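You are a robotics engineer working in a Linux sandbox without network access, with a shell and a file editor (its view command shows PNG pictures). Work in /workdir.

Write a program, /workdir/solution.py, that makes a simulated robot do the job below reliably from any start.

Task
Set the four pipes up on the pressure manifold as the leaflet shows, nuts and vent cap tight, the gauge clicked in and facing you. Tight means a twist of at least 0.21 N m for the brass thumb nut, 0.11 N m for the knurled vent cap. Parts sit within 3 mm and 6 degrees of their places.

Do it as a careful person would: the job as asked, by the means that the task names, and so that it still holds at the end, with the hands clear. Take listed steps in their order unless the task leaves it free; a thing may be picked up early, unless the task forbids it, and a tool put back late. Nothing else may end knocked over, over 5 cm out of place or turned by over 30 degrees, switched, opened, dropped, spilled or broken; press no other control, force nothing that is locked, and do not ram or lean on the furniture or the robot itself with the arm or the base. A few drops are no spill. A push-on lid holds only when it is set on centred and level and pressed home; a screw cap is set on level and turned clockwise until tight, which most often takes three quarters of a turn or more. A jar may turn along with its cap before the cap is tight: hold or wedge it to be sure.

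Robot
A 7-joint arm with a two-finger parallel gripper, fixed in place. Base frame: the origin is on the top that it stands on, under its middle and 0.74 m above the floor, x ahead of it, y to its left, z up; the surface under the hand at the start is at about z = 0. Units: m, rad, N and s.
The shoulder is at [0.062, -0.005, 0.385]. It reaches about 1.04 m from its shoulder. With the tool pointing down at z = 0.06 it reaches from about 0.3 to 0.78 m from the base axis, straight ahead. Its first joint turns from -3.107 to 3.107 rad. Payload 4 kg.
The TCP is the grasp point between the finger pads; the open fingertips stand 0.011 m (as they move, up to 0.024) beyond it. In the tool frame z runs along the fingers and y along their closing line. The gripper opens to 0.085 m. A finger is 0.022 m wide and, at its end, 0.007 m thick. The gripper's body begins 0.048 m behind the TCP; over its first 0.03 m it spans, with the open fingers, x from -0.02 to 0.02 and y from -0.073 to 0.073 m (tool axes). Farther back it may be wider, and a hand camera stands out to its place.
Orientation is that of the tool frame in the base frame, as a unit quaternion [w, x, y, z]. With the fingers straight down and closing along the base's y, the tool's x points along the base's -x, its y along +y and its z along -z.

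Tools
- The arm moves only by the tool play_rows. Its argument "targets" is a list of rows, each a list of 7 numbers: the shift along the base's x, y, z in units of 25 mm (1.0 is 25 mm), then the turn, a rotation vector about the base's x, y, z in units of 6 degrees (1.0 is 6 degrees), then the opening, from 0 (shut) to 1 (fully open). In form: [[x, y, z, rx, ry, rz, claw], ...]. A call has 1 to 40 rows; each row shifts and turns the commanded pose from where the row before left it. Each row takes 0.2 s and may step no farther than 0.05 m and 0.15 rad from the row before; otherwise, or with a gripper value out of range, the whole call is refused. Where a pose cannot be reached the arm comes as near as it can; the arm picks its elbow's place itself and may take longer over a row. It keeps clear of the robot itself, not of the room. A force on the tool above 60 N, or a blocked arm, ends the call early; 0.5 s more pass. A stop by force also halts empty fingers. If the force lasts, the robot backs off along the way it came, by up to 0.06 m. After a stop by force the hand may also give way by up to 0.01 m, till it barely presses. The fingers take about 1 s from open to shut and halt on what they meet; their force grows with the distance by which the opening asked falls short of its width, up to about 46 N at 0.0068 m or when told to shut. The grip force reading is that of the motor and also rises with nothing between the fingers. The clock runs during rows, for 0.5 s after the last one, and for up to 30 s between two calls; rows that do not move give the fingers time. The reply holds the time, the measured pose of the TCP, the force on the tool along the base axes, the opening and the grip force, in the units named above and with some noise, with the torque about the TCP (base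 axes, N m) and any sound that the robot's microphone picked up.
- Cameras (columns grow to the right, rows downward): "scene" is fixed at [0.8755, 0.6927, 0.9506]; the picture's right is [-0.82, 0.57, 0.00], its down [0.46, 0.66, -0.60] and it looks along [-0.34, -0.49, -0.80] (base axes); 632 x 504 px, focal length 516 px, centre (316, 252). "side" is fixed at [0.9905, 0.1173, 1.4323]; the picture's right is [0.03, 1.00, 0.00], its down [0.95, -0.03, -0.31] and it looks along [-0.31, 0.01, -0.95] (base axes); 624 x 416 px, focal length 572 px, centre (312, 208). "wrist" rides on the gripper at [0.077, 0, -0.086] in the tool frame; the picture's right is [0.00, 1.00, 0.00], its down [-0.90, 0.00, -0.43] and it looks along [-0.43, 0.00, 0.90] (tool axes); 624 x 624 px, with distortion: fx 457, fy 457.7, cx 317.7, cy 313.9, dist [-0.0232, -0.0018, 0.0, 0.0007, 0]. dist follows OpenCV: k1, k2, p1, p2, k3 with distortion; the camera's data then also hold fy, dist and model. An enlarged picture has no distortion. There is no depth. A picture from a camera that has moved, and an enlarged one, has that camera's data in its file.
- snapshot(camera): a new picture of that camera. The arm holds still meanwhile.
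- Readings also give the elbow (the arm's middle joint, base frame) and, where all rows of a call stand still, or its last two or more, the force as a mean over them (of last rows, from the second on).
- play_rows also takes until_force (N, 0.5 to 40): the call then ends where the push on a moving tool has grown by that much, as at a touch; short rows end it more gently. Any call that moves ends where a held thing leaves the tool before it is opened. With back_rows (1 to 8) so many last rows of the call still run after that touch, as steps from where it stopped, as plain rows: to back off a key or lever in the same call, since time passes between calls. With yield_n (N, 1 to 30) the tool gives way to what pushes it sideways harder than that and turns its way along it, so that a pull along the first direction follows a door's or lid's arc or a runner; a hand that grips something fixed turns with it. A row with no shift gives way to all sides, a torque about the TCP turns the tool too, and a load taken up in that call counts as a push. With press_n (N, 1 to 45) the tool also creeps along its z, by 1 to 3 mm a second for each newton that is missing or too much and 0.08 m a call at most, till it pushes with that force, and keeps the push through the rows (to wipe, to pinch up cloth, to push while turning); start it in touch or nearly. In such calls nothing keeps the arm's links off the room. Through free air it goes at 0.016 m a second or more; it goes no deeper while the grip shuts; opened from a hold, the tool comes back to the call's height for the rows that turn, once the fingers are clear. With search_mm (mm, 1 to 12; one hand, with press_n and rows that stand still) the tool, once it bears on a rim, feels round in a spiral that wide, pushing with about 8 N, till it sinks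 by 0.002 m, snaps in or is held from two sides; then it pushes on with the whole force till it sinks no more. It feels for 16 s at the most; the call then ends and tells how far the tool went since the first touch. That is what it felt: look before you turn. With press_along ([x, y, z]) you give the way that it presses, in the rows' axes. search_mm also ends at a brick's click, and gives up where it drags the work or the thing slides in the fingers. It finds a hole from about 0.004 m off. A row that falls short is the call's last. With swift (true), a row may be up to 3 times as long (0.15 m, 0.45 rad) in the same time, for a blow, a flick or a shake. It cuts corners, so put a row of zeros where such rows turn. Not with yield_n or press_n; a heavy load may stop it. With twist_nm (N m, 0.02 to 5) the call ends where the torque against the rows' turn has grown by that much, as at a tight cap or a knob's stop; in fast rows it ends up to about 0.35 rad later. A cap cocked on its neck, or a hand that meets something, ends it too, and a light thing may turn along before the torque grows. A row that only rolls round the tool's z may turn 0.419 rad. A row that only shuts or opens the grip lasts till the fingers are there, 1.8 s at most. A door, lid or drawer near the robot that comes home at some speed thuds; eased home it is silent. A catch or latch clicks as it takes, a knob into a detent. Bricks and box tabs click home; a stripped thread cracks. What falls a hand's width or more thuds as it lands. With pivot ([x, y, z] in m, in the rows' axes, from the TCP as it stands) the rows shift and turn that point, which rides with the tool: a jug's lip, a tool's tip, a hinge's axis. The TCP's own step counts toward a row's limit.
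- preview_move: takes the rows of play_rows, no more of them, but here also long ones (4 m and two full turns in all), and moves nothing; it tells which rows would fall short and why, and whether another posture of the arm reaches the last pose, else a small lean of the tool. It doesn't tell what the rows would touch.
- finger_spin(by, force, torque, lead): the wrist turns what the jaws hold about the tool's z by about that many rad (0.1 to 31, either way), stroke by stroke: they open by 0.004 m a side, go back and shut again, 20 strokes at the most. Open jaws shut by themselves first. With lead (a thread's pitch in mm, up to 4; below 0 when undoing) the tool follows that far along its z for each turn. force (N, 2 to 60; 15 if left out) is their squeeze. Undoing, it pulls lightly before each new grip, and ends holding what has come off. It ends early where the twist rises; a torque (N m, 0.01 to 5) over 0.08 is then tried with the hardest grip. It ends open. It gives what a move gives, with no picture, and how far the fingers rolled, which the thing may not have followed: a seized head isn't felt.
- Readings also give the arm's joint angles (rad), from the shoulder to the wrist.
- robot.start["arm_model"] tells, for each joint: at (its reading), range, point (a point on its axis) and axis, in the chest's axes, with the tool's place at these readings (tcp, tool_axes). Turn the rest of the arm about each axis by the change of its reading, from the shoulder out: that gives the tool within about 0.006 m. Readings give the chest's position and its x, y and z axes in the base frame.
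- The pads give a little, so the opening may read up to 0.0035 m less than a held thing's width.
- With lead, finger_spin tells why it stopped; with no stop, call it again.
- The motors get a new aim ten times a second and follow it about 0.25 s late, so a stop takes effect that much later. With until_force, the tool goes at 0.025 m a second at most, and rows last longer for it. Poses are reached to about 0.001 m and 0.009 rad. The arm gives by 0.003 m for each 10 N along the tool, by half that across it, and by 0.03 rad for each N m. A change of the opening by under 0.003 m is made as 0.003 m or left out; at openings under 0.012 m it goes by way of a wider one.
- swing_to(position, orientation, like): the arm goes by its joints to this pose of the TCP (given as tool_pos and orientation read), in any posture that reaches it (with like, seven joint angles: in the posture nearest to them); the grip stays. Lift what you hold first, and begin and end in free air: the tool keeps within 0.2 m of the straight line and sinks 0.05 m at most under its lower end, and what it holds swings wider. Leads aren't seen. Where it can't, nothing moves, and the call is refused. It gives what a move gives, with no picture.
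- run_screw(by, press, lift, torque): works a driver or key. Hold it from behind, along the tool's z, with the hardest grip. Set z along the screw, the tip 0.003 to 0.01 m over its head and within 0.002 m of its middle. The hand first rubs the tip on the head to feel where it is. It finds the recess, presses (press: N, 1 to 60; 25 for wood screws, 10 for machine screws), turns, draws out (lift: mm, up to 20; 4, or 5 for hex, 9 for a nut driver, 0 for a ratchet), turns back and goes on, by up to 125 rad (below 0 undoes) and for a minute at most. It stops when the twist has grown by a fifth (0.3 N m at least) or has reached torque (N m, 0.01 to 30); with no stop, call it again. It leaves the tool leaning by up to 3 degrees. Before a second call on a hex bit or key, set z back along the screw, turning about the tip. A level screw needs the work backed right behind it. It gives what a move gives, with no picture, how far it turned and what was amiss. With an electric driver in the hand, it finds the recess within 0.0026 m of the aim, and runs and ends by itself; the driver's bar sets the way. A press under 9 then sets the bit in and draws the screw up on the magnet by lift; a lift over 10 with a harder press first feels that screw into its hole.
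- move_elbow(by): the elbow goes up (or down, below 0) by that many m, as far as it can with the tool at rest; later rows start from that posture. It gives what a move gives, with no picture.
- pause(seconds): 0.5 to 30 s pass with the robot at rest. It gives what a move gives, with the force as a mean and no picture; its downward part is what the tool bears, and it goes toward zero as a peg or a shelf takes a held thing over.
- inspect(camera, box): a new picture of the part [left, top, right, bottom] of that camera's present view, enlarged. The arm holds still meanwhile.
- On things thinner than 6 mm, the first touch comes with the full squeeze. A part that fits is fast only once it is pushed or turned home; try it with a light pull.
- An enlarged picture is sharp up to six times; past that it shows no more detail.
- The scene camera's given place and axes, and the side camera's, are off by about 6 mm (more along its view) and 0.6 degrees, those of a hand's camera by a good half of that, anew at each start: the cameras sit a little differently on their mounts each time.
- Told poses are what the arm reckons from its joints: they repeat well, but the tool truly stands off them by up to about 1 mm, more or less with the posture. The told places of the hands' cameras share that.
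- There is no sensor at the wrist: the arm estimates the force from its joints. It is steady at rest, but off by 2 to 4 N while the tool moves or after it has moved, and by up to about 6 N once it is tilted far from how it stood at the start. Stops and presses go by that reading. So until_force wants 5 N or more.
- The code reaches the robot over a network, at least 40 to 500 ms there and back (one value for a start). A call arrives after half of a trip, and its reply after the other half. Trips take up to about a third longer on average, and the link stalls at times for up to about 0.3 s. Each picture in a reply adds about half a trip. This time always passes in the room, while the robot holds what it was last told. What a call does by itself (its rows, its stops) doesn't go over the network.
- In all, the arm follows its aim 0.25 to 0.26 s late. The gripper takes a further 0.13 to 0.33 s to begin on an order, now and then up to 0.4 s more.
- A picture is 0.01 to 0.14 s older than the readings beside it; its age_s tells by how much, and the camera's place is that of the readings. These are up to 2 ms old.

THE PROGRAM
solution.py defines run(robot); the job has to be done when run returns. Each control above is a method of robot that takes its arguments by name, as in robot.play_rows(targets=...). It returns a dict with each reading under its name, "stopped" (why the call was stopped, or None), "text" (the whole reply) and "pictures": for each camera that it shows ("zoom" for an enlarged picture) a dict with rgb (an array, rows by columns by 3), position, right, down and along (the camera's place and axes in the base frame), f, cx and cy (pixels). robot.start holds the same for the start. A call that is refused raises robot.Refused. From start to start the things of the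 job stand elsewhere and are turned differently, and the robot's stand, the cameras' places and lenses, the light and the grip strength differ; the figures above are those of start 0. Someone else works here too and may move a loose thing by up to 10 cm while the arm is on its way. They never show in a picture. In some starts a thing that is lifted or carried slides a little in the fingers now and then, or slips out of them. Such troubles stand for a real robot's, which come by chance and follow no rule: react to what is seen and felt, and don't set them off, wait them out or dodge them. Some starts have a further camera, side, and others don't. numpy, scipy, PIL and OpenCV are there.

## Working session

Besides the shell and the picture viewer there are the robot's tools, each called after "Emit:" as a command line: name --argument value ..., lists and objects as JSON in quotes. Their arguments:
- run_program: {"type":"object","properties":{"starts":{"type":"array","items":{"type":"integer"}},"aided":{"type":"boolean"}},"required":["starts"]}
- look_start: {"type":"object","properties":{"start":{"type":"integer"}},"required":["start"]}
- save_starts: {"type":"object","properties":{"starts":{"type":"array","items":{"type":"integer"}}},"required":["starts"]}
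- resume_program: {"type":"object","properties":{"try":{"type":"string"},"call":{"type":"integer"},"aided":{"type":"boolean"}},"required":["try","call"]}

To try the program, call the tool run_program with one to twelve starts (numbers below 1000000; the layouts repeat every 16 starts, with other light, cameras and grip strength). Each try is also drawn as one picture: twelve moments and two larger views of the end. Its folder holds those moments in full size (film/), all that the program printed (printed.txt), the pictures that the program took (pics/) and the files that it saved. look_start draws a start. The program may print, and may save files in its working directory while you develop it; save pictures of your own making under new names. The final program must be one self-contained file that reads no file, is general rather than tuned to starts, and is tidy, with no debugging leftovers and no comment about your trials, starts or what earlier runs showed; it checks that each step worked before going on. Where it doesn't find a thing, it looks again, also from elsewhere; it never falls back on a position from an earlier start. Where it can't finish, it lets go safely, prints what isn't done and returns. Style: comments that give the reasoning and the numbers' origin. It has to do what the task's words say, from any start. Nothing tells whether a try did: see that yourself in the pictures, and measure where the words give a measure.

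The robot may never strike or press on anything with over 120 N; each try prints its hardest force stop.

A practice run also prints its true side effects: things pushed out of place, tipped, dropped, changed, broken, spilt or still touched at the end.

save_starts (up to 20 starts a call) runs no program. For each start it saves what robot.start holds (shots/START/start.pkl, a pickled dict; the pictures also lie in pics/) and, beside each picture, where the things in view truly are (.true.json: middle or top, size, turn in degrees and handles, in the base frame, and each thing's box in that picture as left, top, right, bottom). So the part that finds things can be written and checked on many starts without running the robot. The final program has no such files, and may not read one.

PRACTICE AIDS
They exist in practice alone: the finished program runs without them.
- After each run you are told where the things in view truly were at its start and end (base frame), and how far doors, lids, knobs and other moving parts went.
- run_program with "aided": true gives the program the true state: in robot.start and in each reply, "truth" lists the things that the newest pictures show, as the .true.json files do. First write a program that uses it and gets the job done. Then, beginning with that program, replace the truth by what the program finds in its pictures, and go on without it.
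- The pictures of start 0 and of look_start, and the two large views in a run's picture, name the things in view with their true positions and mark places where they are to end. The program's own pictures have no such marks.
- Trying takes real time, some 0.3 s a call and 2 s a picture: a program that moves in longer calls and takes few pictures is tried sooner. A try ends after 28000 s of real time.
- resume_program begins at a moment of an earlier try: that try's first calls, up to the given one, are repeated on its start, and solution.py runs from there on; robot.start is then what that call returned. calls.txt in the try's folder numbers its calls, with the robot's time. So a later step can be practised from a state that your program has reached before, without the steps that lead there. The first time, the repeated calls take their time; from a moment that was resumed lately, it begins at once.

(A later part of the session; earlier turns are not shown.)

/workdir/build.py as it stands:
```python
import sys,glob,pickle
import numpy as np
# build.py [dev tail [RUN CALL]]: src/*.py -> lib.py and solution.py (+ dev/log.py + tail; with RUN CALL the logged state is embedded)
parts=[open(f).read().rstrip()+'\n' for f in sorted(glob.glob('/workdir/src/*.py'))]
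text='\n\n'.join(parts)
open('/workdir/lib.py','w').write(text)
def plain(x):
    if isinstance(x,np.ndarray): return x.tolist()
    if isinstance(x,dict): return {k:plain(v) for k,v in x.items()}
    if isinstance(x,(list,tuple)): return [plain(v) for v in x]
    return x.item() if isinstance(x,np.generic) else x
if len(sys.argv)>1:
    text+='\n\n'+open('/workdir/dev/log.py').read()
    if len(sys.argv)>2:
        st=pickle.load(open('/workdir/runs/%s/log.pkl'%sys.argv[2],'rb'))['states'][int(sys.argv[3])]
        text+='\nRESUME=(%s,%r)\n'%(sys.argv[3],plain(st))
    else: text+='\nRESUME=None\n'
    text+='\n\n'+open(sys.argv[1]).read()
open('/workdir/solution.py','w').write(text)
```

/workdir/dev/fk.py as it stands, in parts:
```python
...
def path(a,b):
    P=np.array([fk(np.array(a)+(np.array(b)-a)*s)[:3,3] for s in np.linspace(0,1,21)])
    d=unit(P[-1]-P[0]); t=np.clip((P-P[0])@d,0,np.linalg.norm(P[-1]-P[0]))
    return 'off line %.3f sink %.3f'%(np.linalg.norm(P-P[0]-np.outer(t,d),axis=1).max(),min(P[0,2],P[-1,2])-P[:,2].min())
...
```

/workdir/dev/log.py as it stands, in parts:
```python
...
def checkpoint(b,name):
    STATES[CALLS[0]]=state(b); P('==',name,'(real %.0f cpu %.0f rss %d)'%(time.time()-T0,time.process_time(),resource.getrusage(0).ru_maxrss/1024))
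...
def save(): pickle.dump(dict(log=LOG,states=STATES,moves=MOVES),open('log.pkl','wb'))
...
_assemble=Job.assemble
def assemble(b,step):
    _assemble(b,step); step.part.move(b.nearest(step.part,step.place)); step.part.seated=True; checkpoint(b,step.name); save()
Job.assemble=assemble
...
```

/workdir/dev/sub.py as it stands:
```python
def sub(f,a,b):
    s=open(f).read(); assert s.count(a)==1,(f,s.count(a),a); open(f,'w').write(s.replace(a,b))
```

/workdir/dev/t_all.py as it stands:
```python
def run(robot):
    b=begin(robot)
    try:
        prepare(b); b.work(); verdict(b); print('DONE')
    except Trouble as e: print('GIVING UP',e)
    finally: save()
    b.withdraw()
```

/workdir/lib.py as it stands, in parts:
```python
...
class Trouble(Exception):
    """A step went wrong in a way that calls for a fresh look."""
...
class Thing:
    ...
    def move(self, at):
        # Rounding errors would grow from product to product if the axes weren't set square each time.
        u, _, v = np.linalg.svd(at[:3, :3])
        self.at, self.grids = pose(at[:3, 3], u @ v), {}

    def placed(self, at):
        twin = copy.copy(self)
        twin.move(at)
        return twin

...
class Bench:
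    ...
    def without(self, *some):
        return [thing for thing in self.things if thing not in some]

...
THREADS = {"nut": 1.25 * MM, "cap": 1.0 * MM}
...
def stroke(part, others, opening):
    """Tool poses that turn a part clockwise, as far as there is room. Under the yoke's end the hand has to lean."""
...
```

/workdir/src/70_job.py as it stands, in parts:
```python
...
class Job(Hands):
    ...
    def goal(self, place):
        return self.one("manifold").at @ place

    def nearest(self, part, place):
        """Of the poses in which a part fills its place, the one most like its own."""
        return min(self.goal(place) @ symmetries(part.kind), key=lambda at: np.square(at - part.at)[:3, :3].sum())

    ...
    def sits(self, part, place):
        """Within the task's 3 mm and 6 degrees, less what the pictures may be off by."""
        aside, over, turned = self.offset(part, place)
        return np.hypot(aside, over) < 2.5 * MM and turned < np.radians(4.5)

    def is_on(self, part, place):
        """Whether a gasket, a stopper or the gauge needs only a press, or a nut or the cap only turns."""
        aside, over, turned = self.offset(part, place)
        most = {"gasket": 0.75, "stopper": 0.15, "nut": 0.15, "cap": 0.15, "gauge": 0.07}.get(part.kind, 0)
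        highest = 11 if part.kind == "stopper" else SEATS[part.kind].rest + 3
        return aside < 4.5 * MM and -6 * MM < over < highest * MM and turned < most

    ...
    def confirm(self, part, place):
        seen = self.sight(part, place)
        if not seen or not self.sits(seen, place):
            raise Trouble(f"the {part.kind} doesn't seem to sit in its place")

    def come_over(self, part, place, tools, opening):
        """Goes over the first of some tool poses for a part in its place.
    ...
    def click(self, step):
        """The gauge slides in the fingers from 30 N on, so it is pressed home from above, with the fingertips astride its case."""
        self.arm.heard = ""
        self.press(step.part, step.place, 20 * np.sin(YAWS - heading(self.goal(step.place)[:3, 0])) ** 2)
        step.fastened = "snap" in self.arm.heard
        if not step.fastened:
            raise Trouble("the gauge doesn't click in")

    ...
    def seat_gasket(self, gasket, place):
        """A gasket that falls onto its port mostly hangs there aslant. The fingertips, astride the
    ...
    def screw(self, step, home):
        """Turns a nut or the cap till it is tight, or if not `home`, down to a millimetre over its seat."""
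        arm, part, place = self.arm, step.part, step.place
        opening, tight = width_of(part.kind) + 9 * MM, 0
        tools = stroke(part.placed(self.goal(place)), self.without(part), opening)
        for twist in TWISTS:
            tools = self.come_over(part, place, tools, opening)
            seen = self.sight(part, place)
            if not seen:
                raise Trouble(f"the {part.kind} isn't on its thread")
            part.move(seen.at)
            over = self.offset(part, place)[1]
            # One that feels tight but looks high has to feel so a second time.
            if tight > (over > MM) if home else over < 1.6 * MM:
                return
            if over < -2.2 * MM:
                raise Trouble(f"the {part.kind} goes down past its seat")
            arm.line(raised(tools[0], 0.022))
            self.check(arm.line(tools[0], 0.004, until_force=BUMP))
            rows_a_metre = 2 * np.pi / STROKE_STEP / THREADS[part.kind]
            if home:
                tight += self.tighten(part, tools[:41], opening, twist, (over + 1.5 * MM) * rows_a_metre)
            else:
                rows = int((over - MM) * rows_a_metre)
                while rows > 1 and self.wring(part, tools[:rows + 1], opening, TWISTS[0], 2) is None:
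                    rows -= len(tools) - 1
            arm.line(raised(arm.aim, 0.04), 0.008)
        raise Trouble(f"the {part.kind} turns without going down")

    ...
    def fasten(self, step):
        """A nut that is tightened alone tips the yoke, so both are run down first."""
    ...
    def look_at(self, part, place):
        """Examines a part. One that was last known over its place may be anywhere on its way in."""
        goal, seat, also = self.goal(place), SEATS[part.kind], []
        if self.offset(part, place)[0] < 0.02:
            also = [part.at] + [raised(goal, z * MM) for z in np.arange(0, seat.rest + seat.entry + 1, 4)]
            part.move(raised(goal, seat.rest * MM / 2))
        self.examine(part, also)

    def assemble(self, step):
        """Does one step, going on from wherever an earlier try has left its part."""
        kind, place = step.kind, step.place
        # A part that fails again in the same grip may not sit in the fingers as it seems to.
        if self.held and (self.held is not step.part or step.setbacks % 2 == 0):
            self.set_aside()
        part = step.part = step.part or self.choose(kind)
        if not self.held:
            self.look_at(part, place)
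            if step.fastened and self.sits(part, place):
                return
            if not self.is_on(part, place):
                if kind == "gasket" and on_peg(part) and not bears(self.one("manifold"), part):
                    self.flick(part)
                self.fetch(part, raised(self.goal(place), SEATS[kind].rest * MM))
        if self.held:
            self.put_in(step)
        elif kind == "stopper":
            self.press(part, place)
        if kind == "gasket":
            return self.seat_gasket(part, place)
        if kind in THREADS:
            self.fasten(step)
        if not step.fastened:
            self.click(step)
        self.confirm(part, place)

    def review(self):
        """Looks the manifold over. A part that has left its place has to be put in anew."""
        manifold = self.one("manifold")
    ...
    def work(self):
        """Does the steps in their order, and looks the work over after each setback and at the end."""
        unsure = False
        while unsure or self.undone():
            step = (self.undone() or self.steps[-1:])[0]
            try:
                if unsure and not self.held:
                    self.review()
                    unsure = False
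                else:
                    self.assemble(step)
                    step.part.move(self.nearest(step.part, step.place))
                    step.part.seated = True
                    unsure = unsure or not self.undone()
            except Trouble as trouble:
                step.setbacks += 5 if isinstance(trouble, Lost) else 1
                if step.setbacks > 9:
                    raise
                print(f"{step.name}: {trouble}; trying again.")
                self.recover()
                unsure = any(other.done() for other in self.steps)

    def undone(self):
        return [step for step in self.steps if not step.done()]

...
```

```bash
cd /workdir && grep -h -B3 "no longer where" runs/044*/dev.txt | cut -c1-130; python - <<'E'
import sys; sys.path.insert(0,'dev')
from sub import sub
sub('src/70_job.py','''            if not seen:
                raise Trouble(f"the {part.kind} isn't on its thread")
            part.move(seen.at)
''','''            if not seen:
                self.look_at(part, place)
                if not self.is_on(part, place):
                    raise Trouble(f"the {part.kind} isn't on its thread")
                seen = part.placed(part.at)
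                tools = stroke(part.placed(self.goal(place)), self.without(part), opening)
                tools = self.come_over(part, place, tools, opening)
            part.move(seen.at)
''')
sub('src/70_job.py','''        """Does one step, going on from wherever an earlier try has left its part."""''','''        """Does one step, going on from wherever an earlier try has left its part. Returns whether it had to touch that."""''')
sub('src/70_job.py','''            if step.fastened and self.sits(part, place):
                return
''','''            if step.fastened and self.sits(part, place):
                return False
''')
sub('src/70_job.py','''        if kind == "gasket":
            return self.seat_gasket(part, place)
        if kind in THREADS:
            self.fasten(step)
        if not step.fastened:
            self.click(step)
        self.confirm(part, place)
''','''        if kind == "gasket":
            self.seat_gasket(part, place)
        elif kind in THREADS:
            self.fasten(step)
        elif not step.fastened:
            self.click(step)
        if kind != "gasket":
            self.confirm(part, place)
        return True
''')
sub('src/70_job.py','''                    self.assemble(step)
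''','''                    touched = self.assemble(step)
''')
sub('src/70_job.py','''unsure = unsure or not self.undone()''','''unsure = unsure or (touched and not self.undone())''')
sub('dev/log.py','''    _assemble(b,step); step.part.move(b.nearest(step.part,step.place)); step.part.seated=True; checkpoint(b,step.name); save()''','''    r=_assemble(b,step); step.part.move(b.nearest(step.part,step.place)); step.part.seated=True; checkpoint(b,step.name); save(); return r''')
E
cat src/65_gasket.py src/40_search.py
```

```text
[363 560s]   in hand gasket w 5.3 moved [-0.2, 0.1, 0.0] [-0.1, 0.1, -0.0] sup 0.77
[364 560s]   track manifold [-0.4, 0.1] 0.01 sup 0.54
[373 570s]   hanging [0.4, 14.9] tilt 31.6 err [-0.6, -0.1, 0.6] tilt 18
[378 582s] >> gasket on port 4: the gasket is no longer where it was; trying again.
--
[404 590s]   track manifold [0.5, -0.4] 0.06 sup 0.64
[410 598s]   STOP row 7: force F [-0.5, 0.2, 0.3]
[412 600s]   hanging [0.6, 12.6] tilt 37.2 err [-0.5, 0.6, -1.3] tilt 15
[417 611s] >> gasket on port 4: the gasket is no longer where it was; trying again.
--
[651 937s] examined stopper [919.2, -169.2, 19.5] tilt 0.1 err [0.2, 0.8, -0.5] tilt 0
[651 937s]   plan stopper lean 30 gap 7.0 > lean 30 goal
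[654 945s]   TRUTH new place brass stopper [963.0, -227.0, 20.0] tilt 0
[655 945s] >> stopper on port 1: the stopper is no longer where it was; trying again.
--
[640 916s] examined stopper [446.6, -449.3, 19.5] tilt 0.1 err [1.6, -0.3, -0.5] tilt 0
[640 916s]   plan stopper lean 0 gap 7.0 > lean 0 goal
[643 924s]   TRUTH new place brass stopper [382.0, -412.0, 20.0] tilt 0
[644 924s] >> stopper on port 3: the stopper is no longer where it was; trying again.
--
[438 691s]   track manifold [0.7, -0.1] -0.09 sup 0.65
[442 697s]   STOP row 9: force F [-1.0, 2.3, 2.6]
[444 699s]   hanging [0.7, 12.4] tilt 37.7 err [0.8, -1.2, -0.3] tilt 17
[448 709s] >> gasket on port 4: the gasket is no longer where it was; trying again.
--
[552 792s] examined stopper [310.0, -109.3, 19.8] tilt 0.3 err [-1.0, -0.3, -0.2] tilt 0
[552 792s]   plan stopper lean 15 gap 7.0 > lean 15 goal
[555 800s]   TRUTH new place brass stopper [226.0, -72.0, 20.0] tilt 0
[556 800s] >> stopper on port 1: the stopper is no longer where it was; trying again.
# ---------------------------------------------------------------------------
# Pushing a gasket with one pad
# ---------------------------------------------------------------------------

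# A gasket lies on a ledge, 12 mm over the tray, round a boss that fills its
# bore. One pad presses 1.5 mm into its rim and lifts that side over the boss.
# These are the pad's places: ahead of the rim, and its tip's height over the
# gasket's underside (mm).
LIFT = ((-2, -6.5), (1.5, -6.5))
# The gasket then tips forward by 37 degrees. Pushed level, the rubber would dig in like a
# strut and shove the tray, so the pad goes on in downward strokes that lever its front up.
SHOVE = ((6, 5), (10, 5), (9.5, 7.5), (14, 5), (13, 7.5), (17.5, 5), (16.5, 7), (21, 5), (20, 6.5), (24, 5), (36, 5))
# Likewise for lifting the low side of one that hangs steeply on its port, till it is level over it.
RIGHTING = ((-3, -18), (1.5, -18), (0.5, -1), (-4, -1))

Push = collections.namedtuple("Push", "cost tools opening landing")


def slope(gasket):
    """The sine of a gasket's tilt, and the heading in which it falls."""
    downhill = gasket.at[:2, 2] * np.sign(gasket.at[2, 2])
    return np.hypot(*downhill), heading(downhill)


def on_peg(gasket):
    """Whether it lies level on its ledge, or has tipped by 32 to 46 degrees and still hangs round the boss."""
    tilt = slope(gasket)[0]
    return gasket.centre()[2] > 0.018 and (tilt < 0.2 or 0.53 < tilt < 0.72)


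def pushes(frame, path, landing, cost, terrain, openings):
    """Each way to take a pad along a path. The frame lies under the gasket's middle, with x ahead."""
    # The hand may lean along the pad's face, where the arm's reach calls for it.
    for side, lean, opening in itertools.product((-1, 1), (0, 0.12, -0.12, 0.24, -0.24), openings):
        rot = turn((lean, 0, 0)) @ turn(UP * side * np.pi / 2) @ DOWN
        tools = np.array([frame @ pose(np.array([x - 18.5, 0, z]) * MM + (opening / 2, 0, 0) - rot[:, 2] * tip(opening), rot)
                          for x, z in path])
        swept = np.array([tools[0], tools[2], *blend(tools[2], tools[-1], 0.011)])
        total = (cost + 3 * abs(lean) + (terrain.strain(swept) + 0.3 * posture(raised(swept, 0.13))[2]).max()
                 + terrain.cramp(raised(swept, 1.5 * MM), opening).max())
        if np.isfinite(total):
            yield Push(total, tools, opening, landing)


def flicks(gasket, others):
    """Ways to push the gasket off its peg, the best first."""
    terrain, found = Terrain(others, gasket.centre()), []
    (grips, costs), (tilt, downhill) = grips_of("gasket"), slope(gasket)
    # One that has tipped has come about 15 mm from its peg's middle.
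    path, yaws, foot = ((SHOVE, downhill + np.radians([0, -15, 15]), (-0.015, 0, 0.5 * MM)) if tilt > 0.2
                        else (LIFT + SHOVE, np.radians(np.arange(0, 360, 15)), (0, 0, -1.5 * MM)))
    for yaw in yaws:
        frame = pose(gasket.centre(), turn(UP * yaw)) @ pose(foot)
        # It lands with its front on the tray and its back on the ledge.
        landing = frame @ pose((0.031, 0, -0.006), turn((0, 0.35, 0)))
        spots = apply(frame, [(0.033 + r * np.cos(a), r * np.sin(a), 0) for r in (0, 0.011, 0.022) for a in np.linspace(-2, 2, 13)])
        if terrain.under(spots, 2 * MM).max() < 0.012:
            cost = (Access("gasket", grips, landing, terrain).costs + costs).min() + 0.5 * np.ptp(terrain.under(spots)) / TRAY_TOP
            found += pushes(frame, path, landing, cost, terrain, [0.052])
    return sorted(found, key=lambda push: push.cost)


def rightings(gasket, over_port, others):
    """Ways to level a gasket that hangs steeply on its port, the best first."""
    terrain, uphill, found = Terrain(others, gasket.centre()), slope(gasket)[1] + np.pi, []
    for aside in np.radians(np.arange(-45, 46, 15)):
        frame = pose(over_port[:3, 3], turn(UP * (uphill + aside)))
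        found += pushes(frame, RIGHTING, gasket.at, 2 * aside ** 2, terrain, (0.041, 0.05))
    return sorted(found, key=lambda push: push.cost)
# ---------------------------------------------------------------------------
# Finding things
# ---------------------------------------------------------------------------

TRAY_TOP = 8 * MM
# The table, a tray, and the pegs' ledges, which are as high as the manifold's block.
FLOORS = (0, TRAY_TOP, 20 * MM)
# How each kind may lie: tilts (degrees), the number of headings to try for a
# tilted or oblong one, and the heights of what may bear it.
RESTS = {"leaflet": ([0], 120, [0]), "manifold": ([0], 120, [0]), "yoke": ([0], 120, FLOORS),
         "gasket": ([0, 25, 55, 80], 12, FLOORS), "stopper": ([0, 61, 139], 12, FLOORS),
         "nut": ([0, 45, 90, 135, 180], 8, FLOORS), "cap": ([0, 45, 90, 180], 8, FLOORS), "gauge": ([90, -90], 18, FLOORS)}
RESTS.update({pipe: ([0, 90], 48, FLOORS) for pipe in PIPES})
OBLONG = ("leaflet", "manifold", "yoke", "gauge")
# The robot's stand is black and reaches about this far from its axis. The arm can't grip there.
STAND = 0.22
CELL, LAYER, LAYERS = 3 * MM, 4 * MM, 30


def resting(thing, rot, x, y, floor):
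    """The thing turned by rot, its centre over x, y, lying on a floor."""
    turned = thing.placed(pose(rot=rot))
    centre = turned.centre()
    return thing.placed(pose((x - centre[0], y - centre[1], floor - turned.corners()[:, 2].min()), rot))


@functools.lru_cache(None)
def stencils(kind):
    """Each way that the kind may lie, at x = y = 0, with voxels to test for each
    of its colours: their indices and weights, plus within it, minus around it."""
    tilts, headings, floors = RESTS[kind]
    model, found = Thing(kind, np.eye(4)), []
    for tilt, floor in itertools.product(tilts, floors):
        round_one = tilt % 180 == 0 and kind not in OBLONG
        for yaw in np.linspace(0, 2 * np.pi, 1 if round_one else headings, endpoint=False):
            thing = resting(model, turn(UP * yaw) @ turn((np.radians(tilt), 0, 0)), 0, 0, floor)
            parts = {}
            for colour in thing.colours:
                xy, top, under = thing.only(colour).columns(CELL)
                inner = np.vstack([np.c_[xy, under + share * (top - under)] for share in (0.3, 0.7)])
                ring = np.vstack([inner + (a * CELL, b * CELL, 0) for a, b in ((2, 0), (-2, 0), (0, 2), (0, -2))])
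                ring = ring[cKDTree(xy).query(ring[:, :2])[0] > 1.2 * CELL]
                inner, ring = (p[::len(p) // 70 + 1] for p in (inner, ring))
                parts[colour] = (np.round(np.r_[inner, ring] / (CELL, CELL, LAYER)).astype(int),
                                 np.r_[np.full(len(inner), 1 / len(inner)), np.full(len(ring), -0.7 / len(ring))])
            found.append((thing, parts))
    return found


class Evidence:
    """For each voxel over the table and each colour: the share of the views of
    that voxel that show the colour there. Only a real body gets it from all of
    them; colours on the floor or the shelves fall on different voxels."""

    def __init__(self, views, low, high):
        self.views, self.low = views, np.array(low, float)
        self.shape = tuple(np.ceil((np.array(high) - low) / CELL).astype(int))
        self.volumes = {}
        self.count = np.stack([np.uint8(np.maximum(layer / 255, 1.7) * 4) for layer in self.cast(view.free for view in views)], -1)

    def cast(self, maps):
        """Layer by layer, the sum of the views' maps as they fall on the voxels."""
        maps = [cv2.GaussianBlur(image, (0, 0), 0.002 * view.f) for view, image in zip(self.views, maps)]
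        for k in range(LAYERS):
            total = np.zeros(self.shape, np.float32)
            grid = np.array([[0, CELL, self.low[0]], [CELL, 0, self.low[1]], [0, 0, k * LAYER], [0, 0, 1]])
            for view, image in zip(self.views, maps):
                lens = np.array([[view.f, 0, view.centre[0]], [0, view.f, view.centre[1]], [0, 0, 1]]) @ view.back[:3]
                total += cv2.warpPerspective(image, lens @ grid, self.shape[::-1], flags=cv2.INTER_LINEAR | cv2.WARP_INVERSE_MAP)
            yield total

    def volume(self, colour):
        """The shares for one colour, as bytes."""
        if colour not in self.volumes:
            votes = self.cast(view.colour(colour) & view.free for view in self.views)
            self.volumes = dict(list(self.volumes.items())[-2:])
            self.volumes[colour] = np.stack([np.uint8(np.minimum(4 * layer / self.count[..., k], 255))
                                             for k, layer in enumerate(votes)], -1)
        return self.volumes[colour]

    def unexplained(self, colour, others):
        """The volume of a colour, less what lies in or under known things of that colour."""
        volume = self.volume(colour).copy()
        for other in others:
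            if colour in other.colours and other.kind in (*PARTS, "manifold"):
                xy, top, _ = other.only(colour).columns(CELL)
                cells = np.round((xy - self.low) / CELL + 1e-6).astype(int)
                within = ((cells >= 0) & (cells < self.shape)).all(axis=1)
                volume[tuple(cells[within].T)] *= np.arange(LAYERS) * LAYER > top[within, None] + LAYER
        return volume

    def guesses(self, kind, spots, tries, others):
        """The likeliest `spots` places of the kind, each with up to `tries` poses."""
        ways = stencils(kind)
        margin = 2 * int(ways[0][0].radius / CELL) + 6
        volumes = {colour: np.pad(self.unexplained(colour, others), ((margin, margin), (margin, margin), (0, 0))) for colour in ways[0][1]}
        main = min(volumes, key=lambda colour: colour not in HUES)
        tinted = [np.argwhere(layer > 0.45 * 255) for layer in np.moveaxis(volumes[main], 2, 0)]
        strides = np.array(volumes[main].strides) // volumes[main].itemsize
        pool = []
        for k, (_, parts) in enumerate(ways):
            # Only places that put one of two inner voxels on its colour are worth a test.
            inner = parts[main][0][parts[main][1] > 0]
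            bases = np.unique(np.concatenate([(tinted[z] - (x, y)) @ strides[:2]
                                              for x, y, z in inner[[len(inner) // 5, -len(inner) // 3]]]))
            scores = sum(volumes[colour].ravel()[bases + offset] * weight for colour, (voxels, weights) in parts.items()
                         for offset, weight in zip(voxels @ strides, weights)) / (255 * len(parts))
            cells = np.c_[bases // strides[0], bases % strides[0] // strides[1]] - margin
            pool.append(np.c_[scores, np.full(len(bases), k), self.low + CELL * cells][scores > 0.25])
        pool = np.vstack(pool)
        pool = pool[np.hypot(*pool[:, 2:].T) > STAND]
        pool, found = pool[np.argsort(-pool[:, 0])], []
        while len(pool) and len(found) < spots:
            near = np.hypot(*(pool[:, 2:] - pool[0, 2:]).T) < max(0.02, 0.6 * ways[0][0].radius)
            chosen = []
            for _, k, x, y in pool[near][np.sort(np.unique(pool[near, 1], return_index=True)[1])]:
                thing = ways[int(k)][0]
                if len(chosen) < tries and all(differs(kind, thing.at, other.at) for other in chosen):
                    chosen.append(thing.placed(shifted(thing.at, (x, y, 0))))
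            found.append(chosen)
            pool = pool[~near]
        return found


def differs(kind, a, b):
    """Whether two poses are turned so differently that one fit won't serve for both."""
    axis = 0 if kind in OBLONG else 2
    angle = angle_between(a[:3, axis], b[:3, axis])
    return min(angle, np.pi - angle if kind in (*PIPES, "yoke") else np.pi) > np.radians(35 if axis else 15)


def best_views(views, thing, count=6):
    """The views that show most of a thing's colours, and from nearest."""
    points = apply(thing.at, np.vstack([solid.corners()[::3] for solid in thing.solids if solid.colour in thing.colours]))
    merits = [view.sees(points).mean() / np.linalg.norm(view.eye - points.mean(axis=0)) for view in views]
    return [views[k] for k in np.argsort(merits)[::-1][:count] if merits[k] > 0.3]


def freedom(kind):
    return STANDING if kind in ("leaflet", *BASES) else FREE


def merit(thing):
    """Of two fits that are about as good, the upright one is the likelier."""
    return thing.share + 1.5 * thing.support + 0.08 * (tilt_of(thing.at) < 0.2)


def find(kind, count, evidence, others, sure=0.6):
    """Up to `count` things of the kind, beside the others that are known."""
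    candidates = []
    for guesses in evidence.guesses(kind, 2 * count + 6, 2 if kind in ("leaflet", "manifold", "yoke") else 5, others) if count else ():
        views = best_views(evidence.views, guesses[0])
        if len(views) < 2 or all(likeness(guess, views, others) < 0.1 for guess in guesses[:5 if kind == "gauge" else 2]):
            continue
        if kind == "yoke":
            # Its long sides hardly tell where along them it lies.
            guesses = [guess.placed(guess.at @ spot(x)) for guess in guesses[:1] for x in range(-40, 41, 10)]
        fits = [fit(guess, views, others, freedom(kind)) for guess in guesses]
        # Any deep shadow fills a black thing's silhouette, but it doesn't have its edges.
        fits = [thing for thing in fits if thing.support > 0.3 or "black" not in thing.colours]
        candidates += [(thing, views) for thing in fits if -4 * MM < thing.corners()[:, 2].min() < 0.03]
    found = []
    while candidates and len(found) < count:
        for thing, views in candidates:
            thing.share = likeness(thing, views, others + found)
        best = max((thing for thing, _ in candidates), key=merit)
        if best.share < sure:
            break
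        found.append(best)
        candidates = [c for c in candidates if np.linalg.norm(c[0].centre() - found[-1].centre()) > 0.02]
    return found


def find_tray(kind, row, offset, views, others):
    """A tray, from the pose of the row of parts that lies `offset` along its y."""
    fits = []
    for yaw in heading(row[:3, 0]) + np.radians([0, 180, -10, 10, 170, 190]):
        guess = Thing(kind, flat_pose(*row[:2, 3], 0, yaw) @ spot(0, -offset))
        some = best_views(views, guess)
        thing = fit(guess, some, others, STANDING * 3, (25, 15, 8, 4, 2, 1.5))
        fits.append((likeness(thing, some, others) + thing.support - 5 * abs(
            apply(inverse(thing.at), row[:3, 3])[1] - offset * MM), thing))
    return max(fits, key=lambda pair: pair[0])[1]


def read_order(leaflet, views):
    """The pipes in the order in which the leaflet's large drawing shows them."""
    shown = np.zeros((4, 4))
    for k, at in enumerate(DRAWN_PIPES):
        points = apply(leaflet.at @ at, np.outer(np.arange(-9, 10, 3) * MM, (0, 1, 0)))
        for view in best_views(views, leaflet):
            pixels = view.project(points[view.sees(points)])
            shown[k] += [sample(view.colour(colour), pixels).sum() for colour in PIPES.values()]
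    order = max(itertools.permutations(range(4)), key=lambda order: np.sqrt(shown[range(4), order]).sum())
    return [list(PIPES)[k] for k in order]
```

```bash
cd /workdir && python build.py dev/t_all.py && cp -r src dbg/src_047 && python -m pyflakes lib.py 2>&1 | head
```

```text
python3.13: No module named pyflakes
```

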